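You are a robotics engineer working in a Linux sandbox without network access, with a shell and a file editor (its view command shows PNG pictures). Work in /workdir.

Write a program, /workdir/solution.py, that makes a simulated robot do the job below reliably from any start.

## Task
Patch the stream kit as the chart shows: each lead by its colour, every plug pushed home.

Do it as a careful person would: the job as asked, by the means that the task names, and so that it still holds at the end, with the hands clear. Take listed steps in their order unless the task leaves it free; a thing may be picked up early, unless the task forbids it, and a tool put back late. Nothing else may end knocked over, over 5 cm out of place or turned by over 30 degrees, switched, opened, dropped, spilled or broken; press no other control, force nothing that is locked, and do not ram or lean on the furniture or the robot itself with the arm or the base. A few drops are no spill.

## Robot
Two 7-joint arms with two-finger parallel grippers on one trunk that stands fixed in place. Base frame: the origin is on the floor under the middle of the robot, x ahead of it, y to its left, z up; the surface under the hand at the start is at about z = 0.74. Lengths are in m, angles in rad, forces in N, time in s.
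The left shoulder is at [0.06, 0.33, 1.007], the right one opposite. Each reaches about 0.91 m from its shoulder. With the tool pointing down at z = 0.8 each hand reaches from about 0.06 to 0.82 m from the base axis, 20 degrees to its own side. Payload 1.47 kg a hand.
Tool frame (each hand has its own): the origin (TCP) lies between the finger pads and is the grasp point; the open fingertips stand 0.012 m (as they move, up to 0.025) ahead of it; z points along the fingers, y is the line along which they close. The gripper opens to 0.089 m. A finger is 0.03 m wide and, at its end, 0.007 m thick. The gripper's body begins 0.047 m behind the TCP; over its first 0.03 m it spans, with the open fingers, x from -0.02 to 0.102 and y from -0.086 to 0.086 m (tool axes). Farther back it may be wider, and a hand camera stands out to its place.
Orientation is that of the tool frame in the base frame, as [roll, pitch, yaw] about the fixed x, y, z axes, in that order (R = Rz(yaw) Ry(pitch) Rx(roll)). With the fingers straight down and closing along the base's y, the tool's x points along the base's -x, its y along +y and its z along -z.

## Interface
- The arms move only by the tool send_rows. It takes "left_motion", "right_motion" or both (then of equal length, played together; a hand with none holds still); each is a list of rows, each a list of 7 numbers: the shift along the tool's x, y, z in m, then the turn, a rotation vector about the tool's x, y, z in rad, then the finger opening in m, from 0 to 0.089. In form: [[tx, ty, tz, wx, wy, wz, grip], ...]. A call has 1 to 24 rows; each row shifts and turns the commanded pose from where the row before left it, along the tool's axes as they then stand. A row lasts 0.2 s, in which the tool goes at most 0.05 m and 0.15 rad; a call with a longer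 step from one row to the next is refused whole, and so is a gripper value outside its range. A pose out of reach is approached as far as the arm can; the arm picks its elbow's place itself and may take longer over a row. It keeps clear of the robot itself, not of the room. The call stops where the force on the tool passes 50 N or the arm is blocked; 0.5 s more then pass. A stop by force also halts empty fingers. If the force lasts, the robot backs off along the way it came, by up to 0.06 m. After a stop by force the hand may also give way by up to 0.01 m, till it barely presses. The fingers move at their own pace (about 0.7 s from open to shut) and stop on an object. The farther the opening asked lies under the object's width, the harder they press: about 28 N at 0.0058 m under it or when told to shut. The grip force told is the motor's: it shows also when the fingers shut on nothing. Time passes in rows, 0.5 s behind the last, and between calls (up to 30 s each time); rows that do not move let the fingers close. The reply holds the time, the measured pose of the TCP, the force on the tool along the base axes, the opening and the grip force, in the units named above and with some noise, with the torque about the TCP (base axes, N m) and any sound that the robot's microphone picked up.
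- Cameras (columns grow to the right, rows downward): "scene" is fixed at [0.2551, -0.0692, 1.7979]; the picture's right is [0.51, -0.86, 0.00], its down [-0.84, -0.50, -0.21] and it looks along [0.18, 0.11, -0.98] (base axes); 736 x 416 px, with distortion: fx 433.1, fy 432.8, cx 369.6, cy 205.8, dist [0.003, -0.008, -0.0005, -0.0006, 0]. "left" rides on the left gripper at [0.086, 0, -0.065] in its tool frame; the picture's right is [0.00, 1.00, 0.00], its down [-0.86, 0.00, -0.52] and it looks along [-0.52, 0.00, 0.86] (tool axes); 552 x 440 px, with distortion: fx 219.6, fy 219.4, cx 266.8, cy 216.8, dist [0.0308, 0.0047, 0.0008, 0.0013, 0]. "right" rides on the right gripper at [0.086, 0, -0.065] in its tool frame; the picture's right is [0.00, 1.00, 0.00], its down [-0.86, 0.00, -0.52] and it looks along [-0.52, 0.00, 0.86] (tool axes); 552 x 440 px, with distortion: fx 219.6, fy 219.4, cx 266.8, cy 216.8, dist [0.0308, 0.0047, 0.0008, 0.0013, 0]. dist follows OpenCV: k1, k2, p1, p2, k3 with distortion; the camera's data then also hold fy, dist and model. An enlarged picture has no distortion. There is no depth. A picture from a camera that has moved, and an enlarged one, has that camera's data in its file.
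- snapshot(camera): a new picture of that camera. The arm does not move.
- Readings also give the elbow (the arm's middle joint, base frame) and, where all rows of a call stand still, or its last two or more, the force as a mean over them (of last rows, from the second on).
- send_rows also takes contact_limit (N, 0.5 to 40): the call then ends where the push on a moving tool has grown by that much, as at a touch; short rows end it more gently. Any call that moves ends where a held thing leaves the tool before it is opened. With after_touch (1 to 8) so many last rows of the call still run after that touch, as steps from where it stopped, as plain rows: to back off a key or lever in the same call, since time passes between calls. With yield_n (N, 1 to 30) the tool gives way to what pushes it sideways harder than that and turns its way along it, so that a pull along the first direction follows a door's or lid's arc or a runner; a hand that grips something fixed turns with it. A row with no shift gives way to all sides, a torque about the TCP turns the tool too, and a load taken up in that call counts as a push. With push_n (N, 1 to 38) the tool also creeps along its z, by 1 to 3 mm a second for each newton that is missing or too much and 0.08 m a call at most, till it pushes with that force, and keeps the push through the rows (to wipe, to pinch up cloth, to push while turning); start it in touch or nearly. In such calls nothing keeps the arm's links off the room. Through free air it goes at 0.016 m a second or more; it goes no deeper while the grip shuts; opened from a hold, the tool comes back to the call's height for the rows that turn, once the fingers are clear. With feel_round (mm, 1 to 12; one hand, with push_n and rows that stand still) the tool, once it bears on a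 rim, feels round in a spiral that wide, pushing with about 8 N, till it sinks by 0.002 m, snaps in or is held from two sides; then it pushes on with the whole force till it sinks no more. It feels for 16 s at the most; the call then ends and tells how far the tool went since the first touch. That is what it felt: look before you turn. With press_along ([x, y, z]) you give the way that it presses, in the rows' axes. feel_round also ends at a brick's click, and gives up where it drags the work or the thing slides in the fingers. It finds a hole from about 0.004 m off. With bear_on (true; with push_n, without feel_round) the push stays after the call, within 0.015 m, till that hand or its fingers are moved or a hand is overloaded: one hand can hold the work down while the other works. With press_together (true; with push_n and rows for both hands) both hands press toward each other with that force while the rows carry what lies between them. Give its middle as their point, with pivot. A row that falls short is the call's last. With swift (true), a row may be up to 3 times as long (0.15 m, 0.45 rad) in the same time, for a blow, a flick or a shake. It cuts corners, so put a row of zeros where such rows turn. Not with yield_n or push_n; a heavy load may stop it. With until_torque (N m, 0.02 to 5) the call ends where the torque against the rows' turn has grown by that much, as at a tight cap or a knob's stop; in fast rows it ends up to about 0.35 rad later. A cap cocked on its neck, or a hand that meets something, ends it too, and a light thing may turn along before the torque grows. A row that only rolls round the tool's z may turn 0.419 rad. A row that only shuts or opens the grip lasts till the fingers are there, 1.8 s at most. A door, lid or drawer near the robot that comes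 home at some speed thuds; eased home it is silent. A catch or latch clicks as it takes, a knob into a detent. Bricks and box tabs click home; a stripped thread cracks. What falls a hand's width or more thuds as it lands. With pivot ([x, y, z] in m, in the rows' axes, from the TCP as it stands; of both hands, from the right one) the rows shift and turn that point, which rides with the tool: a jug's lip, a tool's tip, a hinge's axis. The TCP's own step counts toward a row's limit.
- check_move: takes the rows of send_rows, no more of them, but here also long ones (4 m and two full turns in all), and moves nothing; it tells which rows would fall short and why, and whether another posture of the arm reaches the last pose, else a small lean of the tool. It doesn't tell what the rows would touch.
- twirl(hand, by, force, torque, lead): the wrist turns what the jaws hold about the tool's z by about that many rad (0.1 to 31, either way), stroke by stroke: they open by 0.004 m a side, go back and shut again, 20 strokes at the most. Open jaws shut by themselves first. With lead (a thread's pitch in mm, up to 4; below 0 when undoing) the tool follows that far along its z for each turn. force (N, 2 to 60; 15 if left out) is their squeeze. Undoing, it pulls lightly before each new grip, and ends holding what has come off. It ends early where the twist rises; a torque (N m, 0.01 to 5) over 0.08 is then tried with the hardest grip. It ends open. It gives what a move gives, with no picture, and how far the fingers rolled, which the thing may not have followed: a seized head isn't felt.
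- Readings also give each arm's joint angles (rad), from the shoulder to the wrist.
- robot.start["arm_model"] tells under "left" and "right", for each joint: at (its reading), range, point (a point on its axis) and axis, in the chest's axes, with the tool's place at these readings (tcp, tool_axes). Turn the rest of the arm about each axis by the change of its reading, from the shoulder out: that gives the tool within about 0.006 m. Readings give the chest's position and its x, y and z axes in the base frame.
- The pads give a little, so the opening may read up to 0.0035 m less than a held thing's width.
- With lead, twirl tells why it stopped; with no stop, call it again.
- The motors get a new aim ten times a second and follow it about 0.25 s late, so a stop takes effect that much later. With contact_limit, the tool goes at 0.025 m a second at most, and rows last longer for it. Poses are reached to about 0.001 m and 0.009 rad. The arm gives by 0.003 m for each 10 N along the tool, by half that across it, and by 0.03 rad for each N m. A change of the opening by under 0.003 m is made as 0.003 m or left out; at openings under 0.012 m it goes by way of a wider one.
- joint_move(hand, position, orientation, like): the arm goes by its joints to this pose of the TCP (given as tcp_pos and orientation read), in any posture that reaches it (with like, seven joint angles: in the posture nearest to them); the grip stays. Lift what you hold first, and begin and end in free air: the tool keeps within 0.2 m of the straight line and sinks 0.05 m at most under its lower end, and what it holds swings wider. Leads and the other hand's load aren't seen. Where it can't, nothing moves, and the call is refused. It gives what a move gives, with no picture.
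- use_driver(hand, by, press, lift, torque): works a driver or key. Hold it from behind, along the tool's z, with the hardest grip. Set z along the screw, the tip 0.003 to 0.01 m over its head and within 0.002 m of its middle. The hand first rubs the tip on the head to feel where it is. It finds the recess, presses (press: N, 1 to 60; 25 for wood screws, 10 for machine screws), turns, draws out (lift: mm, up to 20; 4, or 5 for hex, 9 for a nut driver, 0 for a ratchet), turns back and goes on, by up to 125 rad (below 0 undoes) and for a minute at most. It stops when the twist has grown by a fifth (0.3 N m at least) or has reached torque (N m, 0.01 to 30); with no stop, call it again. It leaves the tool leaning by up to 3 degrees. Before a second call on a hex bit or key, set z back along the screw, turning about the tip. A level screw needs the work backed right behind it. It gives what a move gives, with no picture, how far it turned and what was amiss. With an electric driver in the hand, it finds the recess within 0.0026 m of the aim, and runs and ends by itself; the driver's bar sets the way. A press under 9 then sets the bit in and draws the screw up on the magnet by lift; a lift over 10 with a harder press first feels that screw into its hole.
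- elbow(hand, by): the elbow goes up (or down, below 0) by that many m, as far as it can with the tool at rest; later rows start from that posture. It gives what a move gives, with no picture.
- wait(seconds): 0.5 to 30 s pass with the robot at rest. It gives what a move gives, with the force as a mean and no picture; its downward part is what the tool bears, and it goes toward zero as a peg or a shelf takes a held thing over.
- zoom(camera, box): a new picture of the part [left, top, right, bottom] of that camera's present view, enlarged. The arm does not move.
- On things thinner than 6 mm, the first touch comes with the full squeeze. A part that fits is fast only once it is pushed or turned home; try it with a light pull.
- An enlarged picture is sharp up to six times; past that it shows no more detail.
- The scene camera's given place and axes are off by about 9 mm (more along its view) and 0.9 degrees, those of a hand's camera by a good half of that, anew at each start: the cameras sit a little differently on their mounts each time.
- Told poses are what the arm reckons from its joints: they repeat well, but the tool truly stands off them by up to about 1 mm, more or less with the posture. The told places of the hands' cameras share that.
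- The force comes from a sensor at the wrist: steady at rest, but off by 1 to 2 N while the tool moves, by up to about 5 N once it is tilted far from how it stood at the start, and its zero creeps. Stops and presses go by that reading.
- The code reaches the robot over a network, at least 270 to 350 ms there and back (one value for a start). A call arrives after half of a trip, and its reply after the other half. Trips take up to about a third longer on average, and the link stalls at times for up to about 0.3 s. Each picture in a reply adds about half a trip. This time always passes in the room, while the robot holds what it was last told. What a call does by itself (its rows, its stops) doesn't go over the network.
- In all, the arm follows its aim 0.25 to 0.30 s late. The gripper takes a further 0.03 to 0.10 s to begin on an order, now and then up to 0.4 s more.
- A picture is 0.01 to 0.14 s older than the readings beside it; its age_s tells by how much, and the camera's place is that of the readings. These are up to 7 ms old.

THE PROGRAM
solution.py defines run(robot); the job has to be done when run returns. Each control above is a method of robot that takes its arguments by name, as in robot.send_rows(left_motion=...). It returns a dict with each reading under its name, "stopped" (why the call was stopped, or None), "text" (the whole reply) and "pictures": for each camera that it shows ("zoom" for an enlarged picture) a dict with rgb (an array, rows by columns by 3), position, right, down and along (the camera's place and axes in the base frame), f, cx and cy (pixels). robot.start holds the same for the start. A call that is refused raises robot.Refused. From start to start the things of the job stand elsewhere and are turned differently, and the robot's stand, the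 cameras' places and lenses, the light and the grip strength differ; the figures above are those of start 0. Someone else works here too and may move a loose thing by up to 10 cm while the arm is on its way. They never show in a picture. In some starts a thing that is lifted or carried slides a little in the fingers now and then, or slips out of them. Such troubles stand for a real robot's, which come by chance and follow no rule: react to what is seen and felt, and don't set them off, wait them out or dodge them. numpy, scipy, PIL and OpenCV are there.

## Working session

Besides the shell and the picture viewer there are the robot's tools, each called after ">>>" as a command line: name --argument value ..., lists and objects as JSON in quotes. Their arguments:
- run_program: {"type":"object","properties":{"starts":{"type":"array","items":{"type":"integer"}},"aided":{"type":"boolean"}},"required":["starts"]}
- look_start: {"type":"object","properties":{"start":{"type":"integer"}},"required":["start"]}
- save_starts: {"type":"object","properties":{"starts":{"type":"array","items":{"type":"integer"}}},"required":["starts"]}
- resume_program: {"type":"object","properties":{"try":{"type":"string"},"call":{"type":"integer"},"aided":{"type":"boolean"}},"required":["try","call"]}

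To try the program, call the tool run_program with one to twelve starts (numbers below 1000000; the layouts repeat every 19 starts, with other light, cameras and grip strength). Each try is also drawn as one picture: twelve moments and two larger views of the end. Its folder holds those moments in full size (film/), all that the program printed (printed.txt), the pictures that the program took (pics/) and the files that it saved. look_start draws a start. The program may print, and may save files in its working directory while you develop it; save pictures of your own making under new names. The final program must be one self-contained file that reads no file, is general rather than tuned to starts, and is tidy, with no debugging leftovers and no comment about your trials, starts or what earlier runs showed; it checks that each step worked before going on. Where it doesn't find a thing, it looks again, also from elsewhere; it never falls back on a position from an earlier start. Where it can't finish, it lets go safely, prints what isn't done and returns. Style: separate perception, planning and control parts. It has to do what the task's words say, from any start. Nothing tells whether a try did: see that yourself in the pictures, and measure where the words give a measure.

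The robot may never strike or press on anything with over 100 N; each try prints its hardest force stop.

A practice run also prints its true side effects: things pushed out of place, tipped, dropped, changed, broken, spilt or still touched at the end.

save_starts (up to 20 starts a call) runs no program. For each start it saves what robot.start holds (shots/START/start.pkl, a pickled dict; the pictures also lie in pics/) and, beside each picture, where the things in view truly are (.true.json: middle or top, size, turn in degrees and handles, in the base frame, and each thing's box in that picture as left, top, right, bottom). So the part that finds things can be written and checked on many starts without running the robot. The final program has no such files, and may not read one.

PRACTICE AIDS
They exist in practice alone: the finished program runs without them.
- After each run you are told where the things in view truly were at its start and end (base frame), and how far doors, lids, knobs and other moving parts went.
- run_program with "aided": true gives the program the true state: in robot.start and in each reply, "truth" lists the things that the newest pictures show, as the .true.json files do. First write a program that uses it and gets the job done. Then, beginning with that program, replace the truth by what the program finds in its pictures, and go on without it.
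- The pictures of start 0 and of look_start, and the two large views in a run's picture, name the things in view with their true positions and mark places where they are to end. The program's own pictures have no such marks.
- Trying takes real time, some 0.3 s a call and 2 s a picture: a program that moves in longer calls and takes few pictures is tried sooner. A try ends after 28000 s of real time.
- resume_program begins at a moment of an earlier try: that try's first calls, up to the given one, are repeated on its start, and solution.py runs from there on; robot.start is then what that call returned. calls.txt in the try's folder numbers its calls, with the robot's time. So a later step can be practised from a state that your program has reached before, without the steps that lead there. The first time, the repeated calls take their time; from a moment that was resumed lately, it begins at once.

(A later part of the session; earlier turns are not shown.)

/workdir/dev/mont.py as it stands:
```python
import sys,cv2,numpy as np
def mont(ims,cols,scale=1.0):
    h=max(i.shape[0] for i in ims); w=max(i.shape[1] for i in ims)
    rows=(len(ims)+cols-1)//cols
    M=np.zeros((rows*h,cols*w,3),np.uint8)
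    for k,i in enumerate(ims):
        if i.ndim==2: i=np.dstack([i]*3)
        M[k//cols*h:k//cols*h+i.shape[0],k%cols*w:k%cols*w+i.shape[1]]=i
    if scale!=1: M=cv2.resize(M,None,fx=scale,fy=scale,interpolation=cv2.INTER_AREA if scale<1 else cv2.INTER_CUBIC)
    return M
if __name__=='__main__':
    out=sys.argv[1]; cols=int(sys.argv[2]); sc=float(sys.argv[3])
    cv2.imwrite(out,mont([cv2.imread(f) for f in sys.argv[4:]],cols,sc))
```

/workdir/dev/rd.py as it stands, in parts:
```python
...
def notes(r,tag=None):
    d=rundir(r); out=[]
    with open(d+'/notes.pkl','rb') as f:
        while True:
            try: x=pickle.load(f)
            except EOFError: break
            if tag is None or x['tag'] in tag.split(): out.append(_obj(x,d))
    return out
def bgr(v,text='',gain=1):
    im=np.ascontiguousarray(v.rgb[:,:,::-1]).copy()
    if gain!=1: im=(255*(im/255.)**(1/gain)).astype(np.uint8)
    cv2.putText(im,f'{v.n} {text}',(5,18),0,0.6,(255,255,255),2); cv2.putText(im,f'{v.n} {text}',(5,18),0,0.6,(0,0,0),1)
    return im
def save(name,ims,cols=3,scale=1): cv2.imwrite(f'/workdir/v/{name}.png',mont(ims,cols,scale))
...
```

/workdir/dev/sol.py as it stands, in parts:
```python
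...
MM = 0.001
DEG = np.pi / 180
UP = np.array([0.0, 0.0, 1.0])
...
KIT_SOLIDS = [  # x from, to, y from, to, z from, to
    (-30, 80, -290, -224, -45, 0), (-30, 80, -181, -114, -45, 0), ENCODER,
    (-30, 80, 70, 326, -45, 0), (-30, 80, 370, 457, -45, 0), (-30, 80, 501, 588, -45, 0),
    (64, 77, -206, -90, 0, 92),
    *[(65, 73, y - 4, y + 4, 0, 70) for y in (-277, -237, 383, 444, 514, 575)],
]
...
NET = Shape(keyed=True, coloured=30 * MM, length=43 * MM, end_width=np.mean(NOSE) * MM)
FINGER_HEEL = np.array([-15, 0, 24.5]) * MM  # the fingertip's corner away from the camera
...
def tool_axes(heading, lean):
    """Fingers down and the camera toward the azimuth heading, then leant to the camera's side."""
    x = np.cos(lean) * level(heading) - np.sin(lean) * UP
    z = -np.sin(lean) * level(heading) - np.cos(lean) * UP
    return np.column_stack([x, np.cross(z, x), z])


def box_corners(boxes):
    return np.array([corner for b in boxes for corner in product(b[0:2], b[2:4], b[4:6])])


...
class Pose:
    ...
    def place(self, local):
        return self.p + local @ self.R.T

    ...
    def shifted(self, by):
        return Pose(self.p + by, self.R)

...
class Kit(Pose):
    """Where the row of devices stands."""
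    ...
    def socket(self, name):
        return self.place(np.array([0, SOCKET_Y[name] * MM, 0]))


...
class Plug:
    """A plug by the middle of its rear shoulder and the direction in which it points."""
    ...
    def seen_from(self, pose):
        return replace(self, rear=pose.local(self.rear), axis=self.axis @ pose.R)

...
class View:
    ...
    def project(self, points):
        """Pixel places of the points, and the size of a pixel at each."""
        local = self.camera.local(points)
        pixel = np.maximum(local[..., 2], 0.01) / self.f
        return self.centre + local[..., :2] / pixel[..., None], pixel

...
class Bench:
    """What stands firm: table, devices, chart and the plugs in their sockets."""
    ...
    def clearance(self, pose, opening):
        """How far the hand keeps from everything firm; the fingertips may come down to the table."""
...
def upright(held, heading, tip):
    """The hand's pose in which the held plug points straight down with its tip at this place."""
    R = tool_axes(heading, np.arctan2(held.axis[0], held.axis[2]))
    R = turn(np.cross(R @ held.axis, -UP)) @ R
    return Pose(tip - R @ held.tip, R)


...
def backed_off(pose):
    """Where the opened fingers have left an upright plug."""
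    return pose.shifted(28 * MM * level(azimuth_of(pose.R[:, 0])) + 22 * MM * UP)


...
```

View /workdir/v/a.png

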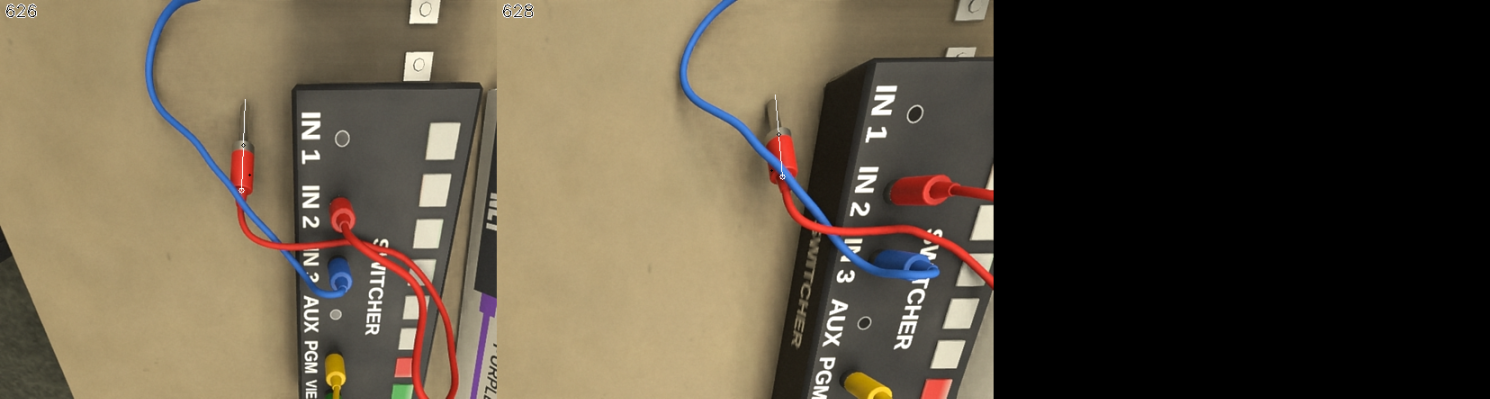

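```bash
cd /workdir; for r in 021_start0 022_start1 022_start2 022_start3 022_start4; do echo -n "$r: "; grep -E '=====|(push|rock) .*True' runs/$r/dbg.txt | awk '/=====/{n=$0; sub(/.*===== /,"",n)} /True/{s=$0; sub(/^[^]]*\] */,"",s); split(s,a," "); printf "%s:%s%s  ", n, (a[1]=="rock"?"r":""), a[2]}'; echo; done; grep -n "carry\|=====" runs/021_start0/dbg.txt | head -12; cat > /tmp/t.py <<'E'
import sys; sys.path.insert(0,'/workdir/dev')
from rd import *
kit=Kit(np.array([0.5,0,0.785]),np.eye(3)); b=Bench(kit,set())
for h in (90,270):
  for a in (25,30,35,40,45):
    ax=np.array([np.sin(a*DEG),0,np.cos(a*DEG)])
    R=tool_axes(90*DEG,a*DEG-90*DEG); heel=np.array([0,np.interp(a,[30,45],[24.5,26])*MM-30*MM*np.sin(a*DEG),-5.8*MM])
    held=Plug('purple',np.zeros(3),np.array([0,1.,0])).seen_from(Pose(heel-R@FINGER_HEEL,R))
    home=upright(held,h*DEG,kit.socket('MODEM NET')-10*MM*UP)
    print(h,a,[[round(b.clearance(p,o)/MM,1) for p in (home,backed_off(home),home.shifted(0.04*UP))] for o in (0.015,0.019,0.022)])
ims=[]
for r,ns in (('22.3',(633,635)),('22.1',(43,)),('22.2',(44,)),('22.3',(373,)),('22.1',(606,))):
  for x in notes(r,'survey'):
    for v in x['survey'].views:
      if v.n in ns:
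        im=bgr(v,'',1.5)
        for c in x['kit'].place(box_corners(np.array(KIT_SOLIDS)*MM)).reshape(-1,8,3):
            uv=v.project(c)[0]
            for i,j in ((0, 1), (2, 3), (4, 5), (6, 7), (1, 3), (3, 7), (7, 5), (5, 1)): cv2.line(im,tuple((uv[i]*16).astype(int)),tuple((uv[j]*16).astype(int)),(0,0,255),1,cv2.LINE_AA,4)
        ims.append(im)
save('a',ims,3,1)
E
python3 /tmp/t.py
```

```text
021_start0: MODEM NET:23  SCREEN IN:13  ENCODER NET:18  ENCODER IN:23  SWITCHER VIEW:13  SWITCHER PGM:13  SWITCHER IN 3:18  SWITCHER IN 2:23  CROWD CAM OUT:18  
022_start1: SCREEN IN:13  ENCODER NET:r38  ENCODER IN:23  SWITCHER VIEW:18  SWITCHER PGM:23  SWITCHER IN 3:23  SWITCHER IN 2:13  CROWD CAM OUT:28  
022_start2: SCREEN IN:23  ENCODER IN:18  SWITCHER VIEW:18  SWITCHER PGM:13  SWITCHER IN 3:13  SWITCHER IN 2:13  CROWD CAM OUT:23  STAGE CAM OUT:28  
022_start3: SCREEN IN:18  ENCODER NET:r38  ENCODER IN:13  SWITCHER PGM:18  SWITCHER IN 3:23  SWITCHER IN 2:23  CROWD CAM OUT:18  STAGE CAM OUT:18  
022_start4: MODEM NET:18  SCREEN IN:18  ENCODER NET:28  ENCODER IN:13  SWITCHER VIEW:23  SWITCHER PGM:23  SWITCHER IN 3:18  SWITCHER IN 2:13  CROWD CAM OUT:18  STAGE CAM OUT:28  
66:[ 40   60.6] ===== MODEM NET
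84:[ 59  105.6] ===== MODEM NET
102:[ 78  157.1] ===== MODEM NET
120:[ 97  209.5] ===== MODEM NET
138:[116  259.8] ===== MODEM NET
156:[137  322.6] ===== MODEM NET
173:[157  357.7]    carry 270 1.1
202:[177  423.0] ===== SCREEN IN
219:[197  456.2]    carry 112 0.31
248:[217  503.4] ===== ENCODER NET
270:[241  550.3] ===== ENCODER NET
289:[263  598.0] ===== ENCODER NET
90 25 [[np.float64(4.0), np.float64(4.0), np.float64(16.9)], [np.float64(2.4), np.float64(2.4), np.float64(16.9)], [np.float64(1.2), np.float64(1.2), np.float64(16.9)]]
90 30 [[np.float64(4.0), np.float64(4.0), np.float64(13.8)], [np.float64(2.4), np.float64(2.4), np.float64(13.8)], [np.float64(1.2), np.float64(1.2), np.float64(13.8)]]
90 35 [[np.float64(4.0), np.float64(4.0), np.float64(11.0)], [np.float64(2.4), np.float64(2.4), np.float64(11.0)], [np.float64(1.2), np.float64(1.2), np.float64(11.0)]]
90 40 [[np.float64(4.0), np.float64(4.0), np.float64(8.8)], [np.float64(2.4), np.float64(2.4), np.float64(8.2)], [np.float64(1.2), np.float64(1.2), np.float64(8.0)]]
90 45 [[np.float64(4.0), np.float64(4.0), np.float64(5.8)], [np.float64(2.4), np.float64(2.4), np.float64(4.8)], [np.float64(1.2), np.float64(1.2), np.float64(4.3)]]
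270 25 [[np.float64(7.6), np.float64(34.6), np.float64(42.2)], [np.float64(6.6), np.float64(34.6), np.float64(40.8)], [np.float64(6.1), np.float64(34.6), np.float64(39.6)]]
270 30 [[np.float64(8.5), np.float64(34.1), np.float64(42.3)], [np.float64(8.5), np.float64(34.1), np.float64(40.8)], [np.float64(8.5), np.float64(34.1), np.float64(39.7)]]
270 35 [[np.float64(8.0), np.float64(33.0), np.float64(41.8)], [np.float64(8.0), np.float64(33.0), np.float64(40.5)], [np.float64(8.0), np.float64(33.0), np.float64(39.4)]]
270 40 [[np.float64(7.5), np.float64(31.9), np.float64(41.2)], [np.float64(7.5), np.float64(31.9), np.float64(40.1)], [np.float64(7.5), np.float64(31.9), np.float64(39.0)]]
270 45 [[np.float64(7.0), np.float64(30.8), np.float64(40.5)], [np.float64(7.0), np.float64(30.8), np.float64(39.7)], [np.float64(7.0), np.float64(30.8), np.float64(38.5)]]
```

View /workdir/v/a.png

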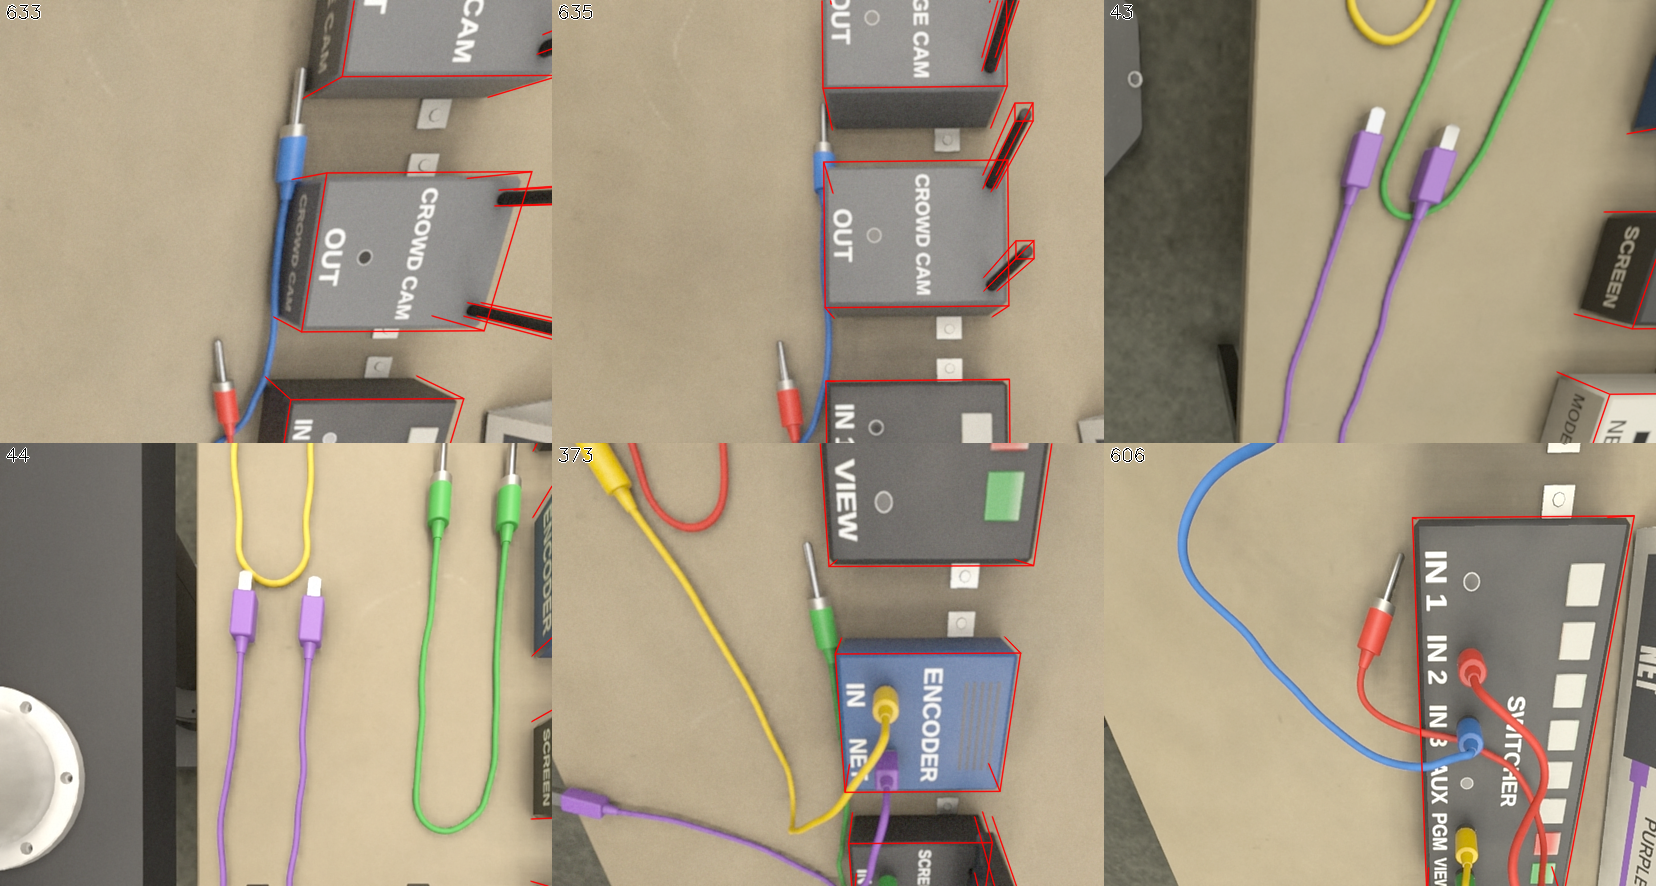

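```bash
cd /workdir; cat src/1_head.py src/2_see.py
```

```text
"""Patch the stream kit: each lead goes into the two sockets that the chart names for its colour.

The hand cameras find the kit and are calibrated on its sockets. The sockets are then served from
right to left, so that the hand never leans over a finished plug and no finished cord spans a free
socket. A plug is taken from behind with the hand slanting down, turned upright, measured in the
fingers, felt into its socket and pushed home.
"""
from dataclasses import dataclass, replace
from itertools import islice, product

import cv2
import numpy as np
from scipy.optimize import least_squares
from scipy.spatial.transform import Rotation
import sys; sys.path.insert(0, '/workdir/dev'); from dbg import Proxy, note, say  #D

# ======================================================================================
# The job, and the shapes of the kit, the plugs and the hand
# ======================================================================================

MM = 0.001
DEG = np.pi / 180
UP = np.array([0.0, 0.0, 1.0])

PATCH_CHART = {
    "red": ("STAGE CAM OUT", "SWITCHER IN 2"),
    "blue": ("CROWD CAM OUT", "SWITCHER IN 3"),
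    "yellow": ("SWITCHER PGM", "ENCODER IN"),
    "green": ("SWITCHER VIEW", "SCREEN IN"),
    "purple": ("ENCODER NET", "MODEM NET"),
}

# Kit frame, in mm: origin in the mouth of ENCODER IN, x to the back, y along the row, z up.
SOCKET_Y = {
    "MODEM NET": -257, "SCREEN IN": -147.3, "ENCODER NET": -44, "ENCODER IN": 0,
    "SWITCHER VIEW": 98, "SWITCHER PGM": 138, "SWITCHER AUX": 178, "SWITCHER IN 3": 218,
    "SWITCHER IN 2": 258, "SWITCHER IN 1": 298, "CROWD CAM OUT": 413.5, "STAGE CAM OUT": 544.5,
}
DEVICE_HEIGHT = 45 * MM
ENCODER = (-30, 80, -69, 25, -45, 0)
KIT_SOLIDS = [  # x from, to, y from, to, z from, to
    (-30, 80, -290, -224, -45, 0), (-30, 80, -181, -114, -45, 0), ENCODER,
    (-30, 80, 70, 326, -45, 0), (-30, 80, 370, 457, -45, 0), (-30, 80, 501, 588, -45, 0),
    (64, 77, -206, -90, 0, 92),
    *[(65, 73, y - 4, y + 4, 0, 70) for y in (-277, -237, 383, 444, 514, 575)],
]
CHART_FOOT, CHART_LEAN, CHART_TOP = 85 * MM, 0.3, 225 * MM

# Hue range (degrees) and least saturation of each lead.
COLOURS = {"red": (-14, 20, 0.52), "yellow": (36, 66, 0.64), "green": (84, 150, 0.38),
           "blue": (192, 238, 0.36), "purple": (250, 312, 0.24)}

GRIP_RADIUS = 7.5 * MM
GRIP_LENGTH = 30 * MM
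BOOT_LENGTH = 10 * MM
CORD_RADIUS = 2.3 * MM
CORD_LENGTH = 0.42
NOSE = (8.0, 11.7)  # the sides of a keyed plug's nose, in mm


@dataclass(frozen=True)
class Shape:
    """A kind of plug. Lengths are counted from the rear shoulder of its grip."""
    keyed: bool
    coloured: float
    length: float
    end_width: float


JACK = Shape(keyed=False, coloured=24 * MM, length=60 * MM, end_width=6.35 * MM)
NET = Shape(keyed=True, coloured=30 * MM, length=43 * MM, end_width=np.mean(NOSE) * MM)

FINGER_HEEL = np.array([-15, 0, 24.5]) * MM  # the fingertip's corner away from the camera


def shape_for(socket):
    return NET if socket.endswith("NET") else JACK


def shape_of(colour):
    return shape_for(PATCH_CHART[colour][0])


def hand_boxes(opening):
    """The hand as boxes in the tool frame, mirrored in y. The first two are the finger."""
    g = opening / MM / 2
    return np.array([
        (-15, 15, g, g + 7, -14, 24.5), (-9, 9, g, g + 12, -30, 18.5),
        (-12, 12, g, g + 24, -46, -22), (-8, 8, 0, 54 + 0.8 * g, -62, -38),
        (-31, 31, 0, 54, -90, -46), (-38, 38, 0, 54, -150, -90), (-55, 0, 0, 20, -127, -80),
        (73, 100, 0, 17, -100, -66), (90, 116, 0, 17, -105, -80), (0, 80, 0, 12, -140, -90),
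        (-48, 48, 0, 48, -290, -150)]) * MM


# ======================================================================================
# Geometry
# ======================================================================================

def unit(v):
    return v / np.linalg.norm(v, axis=-1, keepdims=True)


def level(azimuth):
    """The level unit vector with this azimuth."""
    return np.array([np.cos(azimuth), np.sin(azimuth), 0.0])


def azimuth_of(v):
    return np.arctan2(v[1], v[0])


def turn(vector):
    return Rotation.from_rotvec(vector).as_matrix()


def turn_between(a, b):
    """The rotation vector from axes a to axes b, in the axes a."""
    return Rotation.from_matrix(a.T @ b).as_rotvec()


def tool_axes(heading, lean):
    """Fingers down and the camera toward the azimuth heading, then leant to the camera's side."""
    x = np.cos(lean) * level(heading) - np.sin(lean) * UP
    z = -np.sin(lean) * level(heading) - np.cos(lean) * UP
    return np.column_stack([x, np.cross(z, x), z])


def box_corners(boxes):
    return np.array([corner for b in boxes for corner in product(b[0:2], b[2:4], b[4:6])])


def box_distance(points, boxes):
    """Signed distance of each point from the nearest of the boxes."""
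    out = np.maximum(boxes[:, 0::2] - points[:, None], points[:, None] - boxes[:, 1::2])
    return (np.linalg.norm(np.maximum(out, 0), axis=2) + np.minimum(out.max(2), 0)).min(1)


@dataclass(frozen=True)
class Pose:
    p: np.ndarray
    R: np.ndarray

    def place(self, local):
        return self.p + local @ self.R.T

    def local(self, points):
        return (points - self.p) @ self.R

    def shifted(self, by):
        return Pose(self.p + by, self.R)

    def toward(self, other, share):
        return Pose(self.p + share * (other.p - self.p), self.R @ turn(share * turn_between(self.R, other.R)))

    def way_to(self, other, step, angle):
        """Evenly spaced poses up to and including the other."""
        n = 1 + int(max(np.linalg.norm(other.p - self.p) / step,
                        np.linalg.norm(turn_between(self.R, other.R)) / angle))
        return [self.toward(other, (i + 1) / n) for i in range(n)]


class Kit(Pose):
    """Where the row of devices stands."""

    @property
    def table(self):
        return self.p[2] - DEVICE_HEIGHT

    @property
    def yaw(self):
        return azimuth_of(self.R[:, 0])

    def socket(self, name):
        return self.place(np.array([0, SOCKET_Y[name] * MM, 0]))


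@dataclass(frozen=True, eq=False)
class Plug:
    """A plug by the middle of its rear shoulder and the direction in which it points."""
    colour: str
    rear: np.ndarray
    axis: np.ndarray
    score: float = 1.0

    @property
    def shape(self):
        return shape_of(self.colour)

    @property
    def middle(self):
        return self.at(self.shape.coloured / 2)

    @property
    def tip(self):
        return self.at(self.shape.length)

    def at(self, s):
        return self.rear + np.multiply.outer(s, self.axis)

    def distance(self, points, start, end):
        """How far the points are from this stretch of the plug's axis."""
        return np.linalg.norm(points - self.at(np.clip((points - self.rear) @ self.axis, start, end)), axis=-1)

    def stands_at(self, socket):
        return self.axis[2] < -0.9 and self.distance(socket, 0, self.shape.length) < 6 * MM

    def seen_from(self, pose):
        return replace(self, rear=pose.local(self.rear), axis=self.axis @ pose.R)

    def carried_by(self, pose):
        return replace(self, rear=pose.place(self.rear), axis=pose.R @ self.axis)


# ======================================================================================
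# Perception
# ======================================================================================

def camera_pose(picture):
    return Pose(np.array(picture["position"]), np.column_stack([picture[k] for k in ("right", "down", "along")]))


def corrected(camera, correction):
    return Pose(camera.place(correction[:3]), camera.R @ turn(correction[3:]))


def pick_up(image, uv, outside=0.0):
    """The image's values at these pixel places, for any shape of array."""
    flat = uv.reshape(-1, 2).astype(np.float32)
    grid = np.resize(flat, (len(flat) // 1000 + 1, 1000, 2))
    values = cv2.remap(image, grid, None, cv2.INTER_LINEAR, borderValue=(outside,) * 3)
    return values.reshape(-1, *image.shape[2:])[:len(flat)].reshape(uv.shape[:-1] + image.shape[2:])


class View:
    """A picture without distortion, with the place of its camera."""

    def __init__(self, picture, correction):
        self.rgb = np.ascontiguousarray(picture["rgb"])
        self.told = camera_pose(picture)
        self.camera = corrected(self.told, correction)
        self.f = picture["f"]
        self.centre = np.array([picture["cx"], picture["cy"]])
        self._insides = {}

    def project(self, points):
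        """Pixel places of the points, and the size of a pixel at each."""
        local = self.camera.local(points)
        pixel = np.maximum(local[..., 2], 0.01) / self.f
        return self.centre + local[..., :2] / pixel[..., None], pixel

    def shows(self, points, border=0):
        uv = self.project(points)[0]
        return np.all((uv > border) & (uv < np.array(self.rgb.shape[1::-1]) - 1 - border), axis=-1)

    def onto(self, uv, z):
        """Where the rays through these pixels reach the height z."""
        rays = np.concatenate([(uv - self.centre) / self.f, np.ones_like(uv[..., :1])], -1) @ self.camera.R.T
        return self.camera.p + rays * ((z - self.camera.p[2]) / np.minimum(rays[..., 2], -0.01))[..., None]

    def mask(self, colour):
        smooth = cv2.GaussianBlur(self.rgb.astype(np.float32), (0, 0), 0.7)
        hue, saturation, value = cv2.split(cv2.cvtColor(smooth, cv2.COLOR_RGB2HSV))
        low, high, least = COLOURS[colour]
        tinted = (hue - low) % 360 < high - low
        plain = (tinted & (saturation > least) & (saturation * value > 18)).astype(np.uint8)
        window = np.ones((int(self.f / 60) * 2 + 1,) * 2, np.uint8)
        gleam = tinted & (value > 0.95 * cv2.dilate(value * plain, window))
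        return plain | (cv2.morphologyEx(plain, cv2.MORPH_CLOSE, window) & gleam)

    def inside(self, colour, kit):
        """For each pixel, how many pixels deep it lies in a lead of this colour (below 0 outside).

        The encoder is as blue as the blue lead, and is blanked out where the kit is given.
        """
        key = colour, colour == "blue" and kit is not None
        if key not in self._insides:
            mask = self.mask(colour)
            if key[1]:
                case = kit.place(box_corners([(np.array(ENCODER) + [-3, 3] * 3) * MM]))
                if self.camera.local(case)[:, 2].min() > 0.02:
                    cv2.fillConvexPoly(mask, cv2.convexHull(self.project(case)[0].astype(np.int32)), 0)
            within, without = (np.minimum(cv2.distanceTransform(m, cv2.DIST_L2, 5), 200) for m in (mask, 1 - mask))
            self._insides[key] = within - without + 0.5 - mask
        return self._insides[key]

    def depth_in(self, colour, kit, points):
        """How deep, in metres, each point appears to lie in a lead of this colour."""
        uv, pixel = self.project(points)
        return pick_up(self.inside(colour, kit), uv, outside=-10) * pixel


# ---- The kit ----

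def rim_outline(shape):
    """Points on the bright rim of a socket, and the outward normals there."""
    if not shape.keyed:
        normals = np.array([level(a)[:2] for a in np.arange(0, 360, 15) * DEG])
        return 4.15 * MM * normals, normals
    sides = [((s, t), (s, 0)) for s in (-1, 1) for t in np.linspace(-0.8, 0.8, 7)]
    sides += [((t, s), (0, s)) for s in (-1, 1) for t in np.linspace(-0.8, 0.8, 5)]
    points, normals = np.array(sides).transpose(1, 0, 2)
    return points * [5.1 * MM, 6.9 * MM], normals


def find_socket(view, name, guess, reach):
    """The socket's mouth at the height of the guess, found by its rim, or None."""
    if not view.shows(guess, border=12):
        return None
    cell, across = 0.15 * MM, 0.8 * MM
    n, pad = int(reach / cell), int(9 * MM / cell)
    offsets = np.arange(-n - pad, n + pad + 1) * cell
    ground = guess + np.stack(np.meshgrid(offsets, offsets, [0.0], indexing="ij"), -1)[:, :, 0]
    grey = np.log(view.rgb.mean(2, dtype=np.float32) + 20)
    patch = cv2.remap(grey, view.project(ground)[0].astype(np.float32), None, cv2.INTER_CUBIC,
                      borderMode=cv2.BORDER_REPLICATE)
    patch = cv2.GaussianBlur(patch, (0, 0), 1.0)

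    def moved(by):
        return cv2.getRectSubPix(patch, (2 * n + 1,) * 2, tuple(map(float, n + pad + by[::-1] / cell)))

    points, normals = rim_outline(shape_for(name))
    ridge = 0
    for point, normal in zip(points, normals):
        on, outer, inner = moved(point), moved(point + across * normal), moved(point - across * normal)
        ridge += (np.tanh((on - np.maximum(outer, inner)) / 0.04) + (on - (outer + inner) / 2) / 2) / len(points)
    i, j = np.unravel_index(ridge.argmax(), ridge.shape)
    say('      socket', name, round(float(ridge[i, j]), 2), (np.array([i, j]) - n) * cell / MM)  #D
    if ridge[i, j] < 0.4 or min(i, j) < 2 or max(i, j) > 2 * n - 2:
        return None
    peak = [i + summit(*ridge[i - 1:i + 2, j]), j + summit(*ridge[i, j - 1:j + 2]), n]
    return guess + (np.array(peak) - n) * cell


def summit(before, top, after):
    """Where, between its neighbours, the parabola through three values peaks."""
    return 0.5 * (before - after) / np.minimum(before - 2 * top + after, -1e-9)


def encoder_guesses(view, top):
    """Rough places of ENCODER IN, from blue patches of about the encoder's size, the likeliest first."""
    cell = 2 * MM
    offsets = np.arange(-0.4, 0.4, cell)
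    ground = np.stack(np.meshgrid(view.camera.p[0] + offsets, view.camera.p[1] + offsets, [top],
                                  indexing="ij"), -1)[:, :, 0]
    blue = pick_up(view.mask("blue"), view.project(ground)[0])
    blue = cv2.morphologyEx(blue, cv2.MORPH_OPEN, np.ones((4, 4), np.uint8))
    blue = cv2.morphologyEx(blue, cv2.MORPH_CLOSE, np.ones((15, 15), np.uint8))
    blue = cv2.morphologyEx(blue, cv2.MORPH_OPEN, np.ones((21, 21), np.uint8))
    count, labels = cv2.connectedComponents(blue)
    patches = sorted((ground[labels == i] for i in range(1, count)), key=len, reverse=True)
    middle = np.array(ENCODER).reshape(3, 2).mean(1) * [MM, MM, 0]
    return [patch.mean(0) - middle for patch in patches if len(patch) * cell ** 2 < 0.025]


def adjust(sightings, kit):
    """The kit's place and the camera's correction that best explain the (view, socket, spot) sightings."""
    rays = [unit(view.camera.local(spot)) for view, _, spot in sightings]

    def unpack(x):
        return Kit(kit.p + x[:3], kit.R @ turn(x[3] * UP)), x[4:]

    def misses(x):
        trial, correction = unpack(x)
        off = [np.cross(corrected(view.told, correction).local(trial.socket(name)), ray)
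               for (view, name, _), ray in zip(sightings, rays)]
        return np.concatenate([*off, 0.01 * x]) / MM

    fit = least_squares(misses, np.zeros(10), loss="soft_l1", f_scale=0.3, x_scale=MM)
    return *unpack(fit.x), np.median(np.linalg.norm(fit.fun[:-10].reshape(-1, 3), axis=1)) * MM


def pinpoint(views, name, guess):
    """The socket's mouth where the rays from these views meet, drawn a little toward the guess."""
    weight, total, seen = np.eye(3), guess.copy(), 0
    for view in views:
        spot = find_socket(view, name, guess, 4 * MM)
        if spot is not None:
            ray = unit(spot - view.camera.p)
            across = 30 * (np.eye(3) - np.outer(ray, ray))
            weight, total, seen = weight + across, total + across @ spot, seen + 1
    return np.linalg.solve(weight, total), seen


# ---- Leads ----

def in_work_zone(kit, points):
    """Whether a lead can be there: before or on the devices, not in them and not behind them."""
    local = kit.local(points)
    near = (local[:, 0] > -0.40) & (local[:, 0] < 0.045) & (local[:, 1] > -0.55) & (local[:, 1] < 0.95)
    return near & (box_distance(local, np.array(KIT_SOLIDS) * MM) > 0)


def from_posts(kit, filled, points):
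    """How far the points are from the plugs that stand in these sockets."""
    posts = [Plug("", kit.socket(name), UP).distance(points, 0, 45 * MM) for name in filled]
    return np.min(posts + [np.ones(points.shape[:-1])], 0)


def spine_pixels(view, colour, kit):
    """Pixels along the middle of everything of this colour, with their depth inside it."""
    inside = view.inside(colour, kit)
    rows, columns = np.nonzero((inside > 0.9) & (inside > cv2.dilate(inside, np.ones((3, 3))) - 0.45))
    return np.column_stack([columns, rows]).astype(float), inside[rows, columns]


def thick_spots(view, colour, kit, filled):
    """Rough places of this colour's loose plugs from one view, as though they lay on the table."""
    uv, depth = spine_pixels(view, colour, kit)
    points = view.onto(uv, kit.table + GRIP_RADIUS)
    radii = depth * view.project(points)[1]
    local = kit.local(points)
    keep = (radii > 4.3 * MM) & (radii < 16 * MM) & (local[:, 0] < 0.055) & (local[:, 0] > -0.45)
    keep &= from_posts(kit, filled, view.onto(uv, kit.p[2] + 20 * MM)) > 16 * MM
    return spread(points[keep], radii[keep], 25 * MM)


def spread(points, merits, apart):
    """The best points that keep this far from each other."""
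    kept = []
    for point in points[np.argsort(-merits)]:
        if all(np.linalg.norm(point - other) > apart for other in kept):
            kept.append(point)
    return kept


def trace(views, colour, kit):
    """Points on this colour's lead, with its radius there, where the views agree on the height."""
    heights = np.r_[np.arange(2, 30, 1.5), np.arange(30, 210, 2.0)] * MM
    found = []
    for view in views:
        uv, depth = spine_pixels(view, colour, kit)
        every = max(2, len(uv) // 600)
        uv, depth = uv[::every], depth[::every]
        if not len(uv):
            continue
        points = view.onto(uv[:, None], kit.table + heights)
        radii = depth[:, None] * view.project(points)[1]
        votes = [np.clip(other.depth_in(colour, kit, points) / radii + 0.3, 0, 1.3)
                 for other in views if other is not view]
        needed = np.where(heights < 14 * MM, 0.95, 1.6)
        merit = np.where(sum(votes) > needed, sum(votes) - 2 * heights, 0)
        rows, best = np.arange(len(uv)), merit.argmax(1)
        found.append(np.column_stack([points[rows, best], radii[rows, best]])[merit[rows, best] > 0])
    found = np.concatenate(found + [np.zeros((0, 4))])
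    found = found[in_work_zone(kit, found[:, :3]) & (found[:, 3] > 1 * MM) & (found[:, 3] < 16 * MM)]
    return found[:, :3], found[:, 3]


def plug_stencil(shape):
    """Places (along, across, toward the camera) with weights: above 0 where the plug shows its colour."""
    end = shape.coloured / MM
    wide = 10.3 if shape.keyed else 9.0
    stations = np.linspace(3, end - 3, 5)
    groups = [
        (0.30, [(s, side, 4.5) for s in stations for side in (-6, 6)]),
        (0.10, [(s, side, 6.5) for s in (2.5, end / 2, end - 1.5) for side in (-3, 3)]),
        (0.12, [(s, 0, 0) for s in (-4, -7, -10, -14)]),
        (-0.22, [(s, side, 0) for s in stations for side in (-wide, wide)]),
        (-0.08, [(-4.5, side, 0) for side in (-7, 7)]),
        (-0.08, [(end + 2, side, 6.5) for side in (-3, 3)]),
        (-0.10, [(end + s, 0, 3) for s in (5, 8, 12)])]
    places = np.array([place for _, group in groups for place in group]) * MM
    return places, np.array([weight / len(group) for weight, group in groups for _ in group])


def plug_match(view, colour, kit, rears, axes):
    """How well a plug at each of these poses explains the view, from -1 to 1."""
    places, weights = plug_stencil(shape_of(colour))
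    across = unit(np.cross(axes, view.camera.p - rears))
    frames = np.stack([axes, across, np.cross(across, axes)], 1)
    return np.tanh(view.depth_in(colour, kit, rears[:, None] + places @ frames) / (1.0 * MM)) @ weights


def climb(merit, start, spreads, rounds=9):
    """The arguments near the start with the highest merit, by ever narrower random sampling."""
    random = np.random.default_rng(0)
    best, cover = np.array(start, float), np.diag(np.square(spreads))
    for _ in range(rounds):
        trials = random.multivariate_normal(best, cover, 240)
        elite = trials[np.argsort(-merit(trials))[:24]]
        cover = 0.3 * cover + 0.7 * (elite - best).T @ (elite - best) / len(elite)
        best = elite.mean(0)
    return best, merit(best[None])[0]


def fit_plug(views, kit, guess, shift, rise, swing):
    """The plug near the guess that suits the views best; it may shift, rise and swing by about so much."""
    half = guess.shape.coloured / 2
    across = unit(np.cross(UP + [1e-3, 0, 0], guess.axis))
    swings = np.array([across, np.cross(guess.axis, across)])

    def poses(x):
        axes = unit(guess.axis + x[:, 3:] @ swings)
        return guess.middle + x[:, :3] - half * axes, axes

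    def merit(x):
        rears, axes = poses(x)
        lowest = rears[:, 2] + np.minimum(axes[:, 2] * GRIP_LENGTH, 0) - GRIP_RADIUS * np.hypot(*axes.T[:2])
        sunk = np.maximum(kit.table - 0.5 * MM - lowest, 0) / (20 * MM)
        return np.mean([plug_match(view, guess.colour, kit, rears, axes) for view in views], 0) - sunk

    best, score = climb(merit, np.zeros(5), [shift, shift, rise, swing, swing * rise / shift])
    rears, axes = poses(best[None])
    return Plug(guess.colour, rears[0], axes[0], score)


def find_plugs(views, colour, kit, points, radii):
    """The plugs of one colour, grown from the thick places of its traced lead."""
    half = shape_of(colour).coloured / 2
    axes = np.array([np.cos(e) * level(a) + np.sin(e) * UP
                     for e in np.array([0, -25, 25, -55, 55, -80, 80]) * DEG for a in np.arange(0, 360, 10) * DEG])
    axes, behind = np.tile(axes, (5, 1)), np.repeat(half + np.linspace(-7, 7, 5) * MM, len(axes))
    thick = radii > 4.3 * MM
    fits = []
    for seed in spread(points[thick], np.minimum(radii[thick], 7 * MM) - 0.05 * points[thick, 2], 9 * MM)[:14]:
        if any(plug.score > 0.65 and plug.distance(seed, 0, 2 * half) < 6 * MM for plug in fits):
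            continue
        rears = seed - behind[:, None] * axes
        best = np.argmax(sum(plug_match(view, colour, kit, rears, axes) for view in views))
        forward = Plug(colour, rears[best], axes[best])
        backward = Plug(colour, forward.at(2 * half), -forward.axis)
        fits += [fit_plug(views, kit, guess, 3 * MM, 3 * MM, 0.15) for guess in (forward, backward)]
    plugs = []
    for plug in sorted(fits, key=lambda fit: -fit.score):
        if plug.score > 0.4 and all(other.distance(plug.middle, 0, 2 * half) > 11 * MM for other in plugs):
            plugs.append(plug)
    return plugs[:2]


class Survey:
    """The loose plugs and the cords that some views of one place show."""

    def __init__(self, views, kit, filled):
        self.views, self.kit = views, kit
        self.plugs, self.cords = [], {}
        for colour in COLOURS:
            points, radii = trace(views, colour, kit)
            free = from_posts(kit, filled, points) > 14 * MM
            for plug in find_plugs(views, colour, kit, points[free], radii[free]):
                if from_posts(kit, filled, plug.middle) > 14 * MM:
                    self.plugs.append(plug)
                    points = points[plug.distance(points, -8 * MM, GRIP_LENGTH) > 10 * MM]
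            self.cords[colour] = points[np.unique(np.round(points / (2 * MM)), axis=0, return_index=True)[1]]

    def cord_behind(self, plug, step):
        """Evenly spaced points along the plug's cord, as far as it can be followed."""
        cord, path, course = self.cords[plug.colour], [plug.at(-BOOT_LENGTH)], -plug.axis
        while len(path) * step < CORD_LENGTH / 2:
            offsets = cord - path[-1]
            distances = np.linalg.norm(offsets, axis=1)
            ahead = (distances > step / 2) & (distances < 4 * step) & (offsets @ course > 0.72 * distances)
            if not ahead.any():
                break
            onward = unit(offsets[ahead & (distances < distances[ahead].min() + step)].mean(0))
            path.append(path[-1] + step * onward)
            course = unit(course + 1.5 * onward)


def standing_plug(view, socket, colour):
    """The plug that stands in this socket, or None."""
    def poses(x):
        axes = unit(x * [1, 1, 0] - UP)
        return socket - axes * (GRIP_LENGTH + x[:, 2:]), axes

    def merit(x):
        return plug_match(view, colour, None, *poses(x)) - 6 * np.square(x[:, :2]).sum(1)

    upright = np.arange(-2, 28)[:, None] * MM * UP
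    best, score = climb(merit, upright[merit(upright).argmax()], [0.03, 0.03, 1.5 * MM])
    rears, axes = poses(best[None])
    say('      standing', colour, round(score, 2), best * [57, 57, 1000])  #D
    return Plug(colour, rears[0], axes[0], score) if score > 0.35 else None


def cords_across(view, kit, socket):
    """The colours of the cords that lie where a plug would meet the top around this socket."""
    ring = socket + CORD_RADIUS * UP + 9.5 * MM * np.array([level(a) for a in np.arange(0, 360, 10) * DEG])
    return [colour for colour in COLOURS if np.sum(view.depth_in(colour, kit, ring) > 0.3 * MM) > 1]
```

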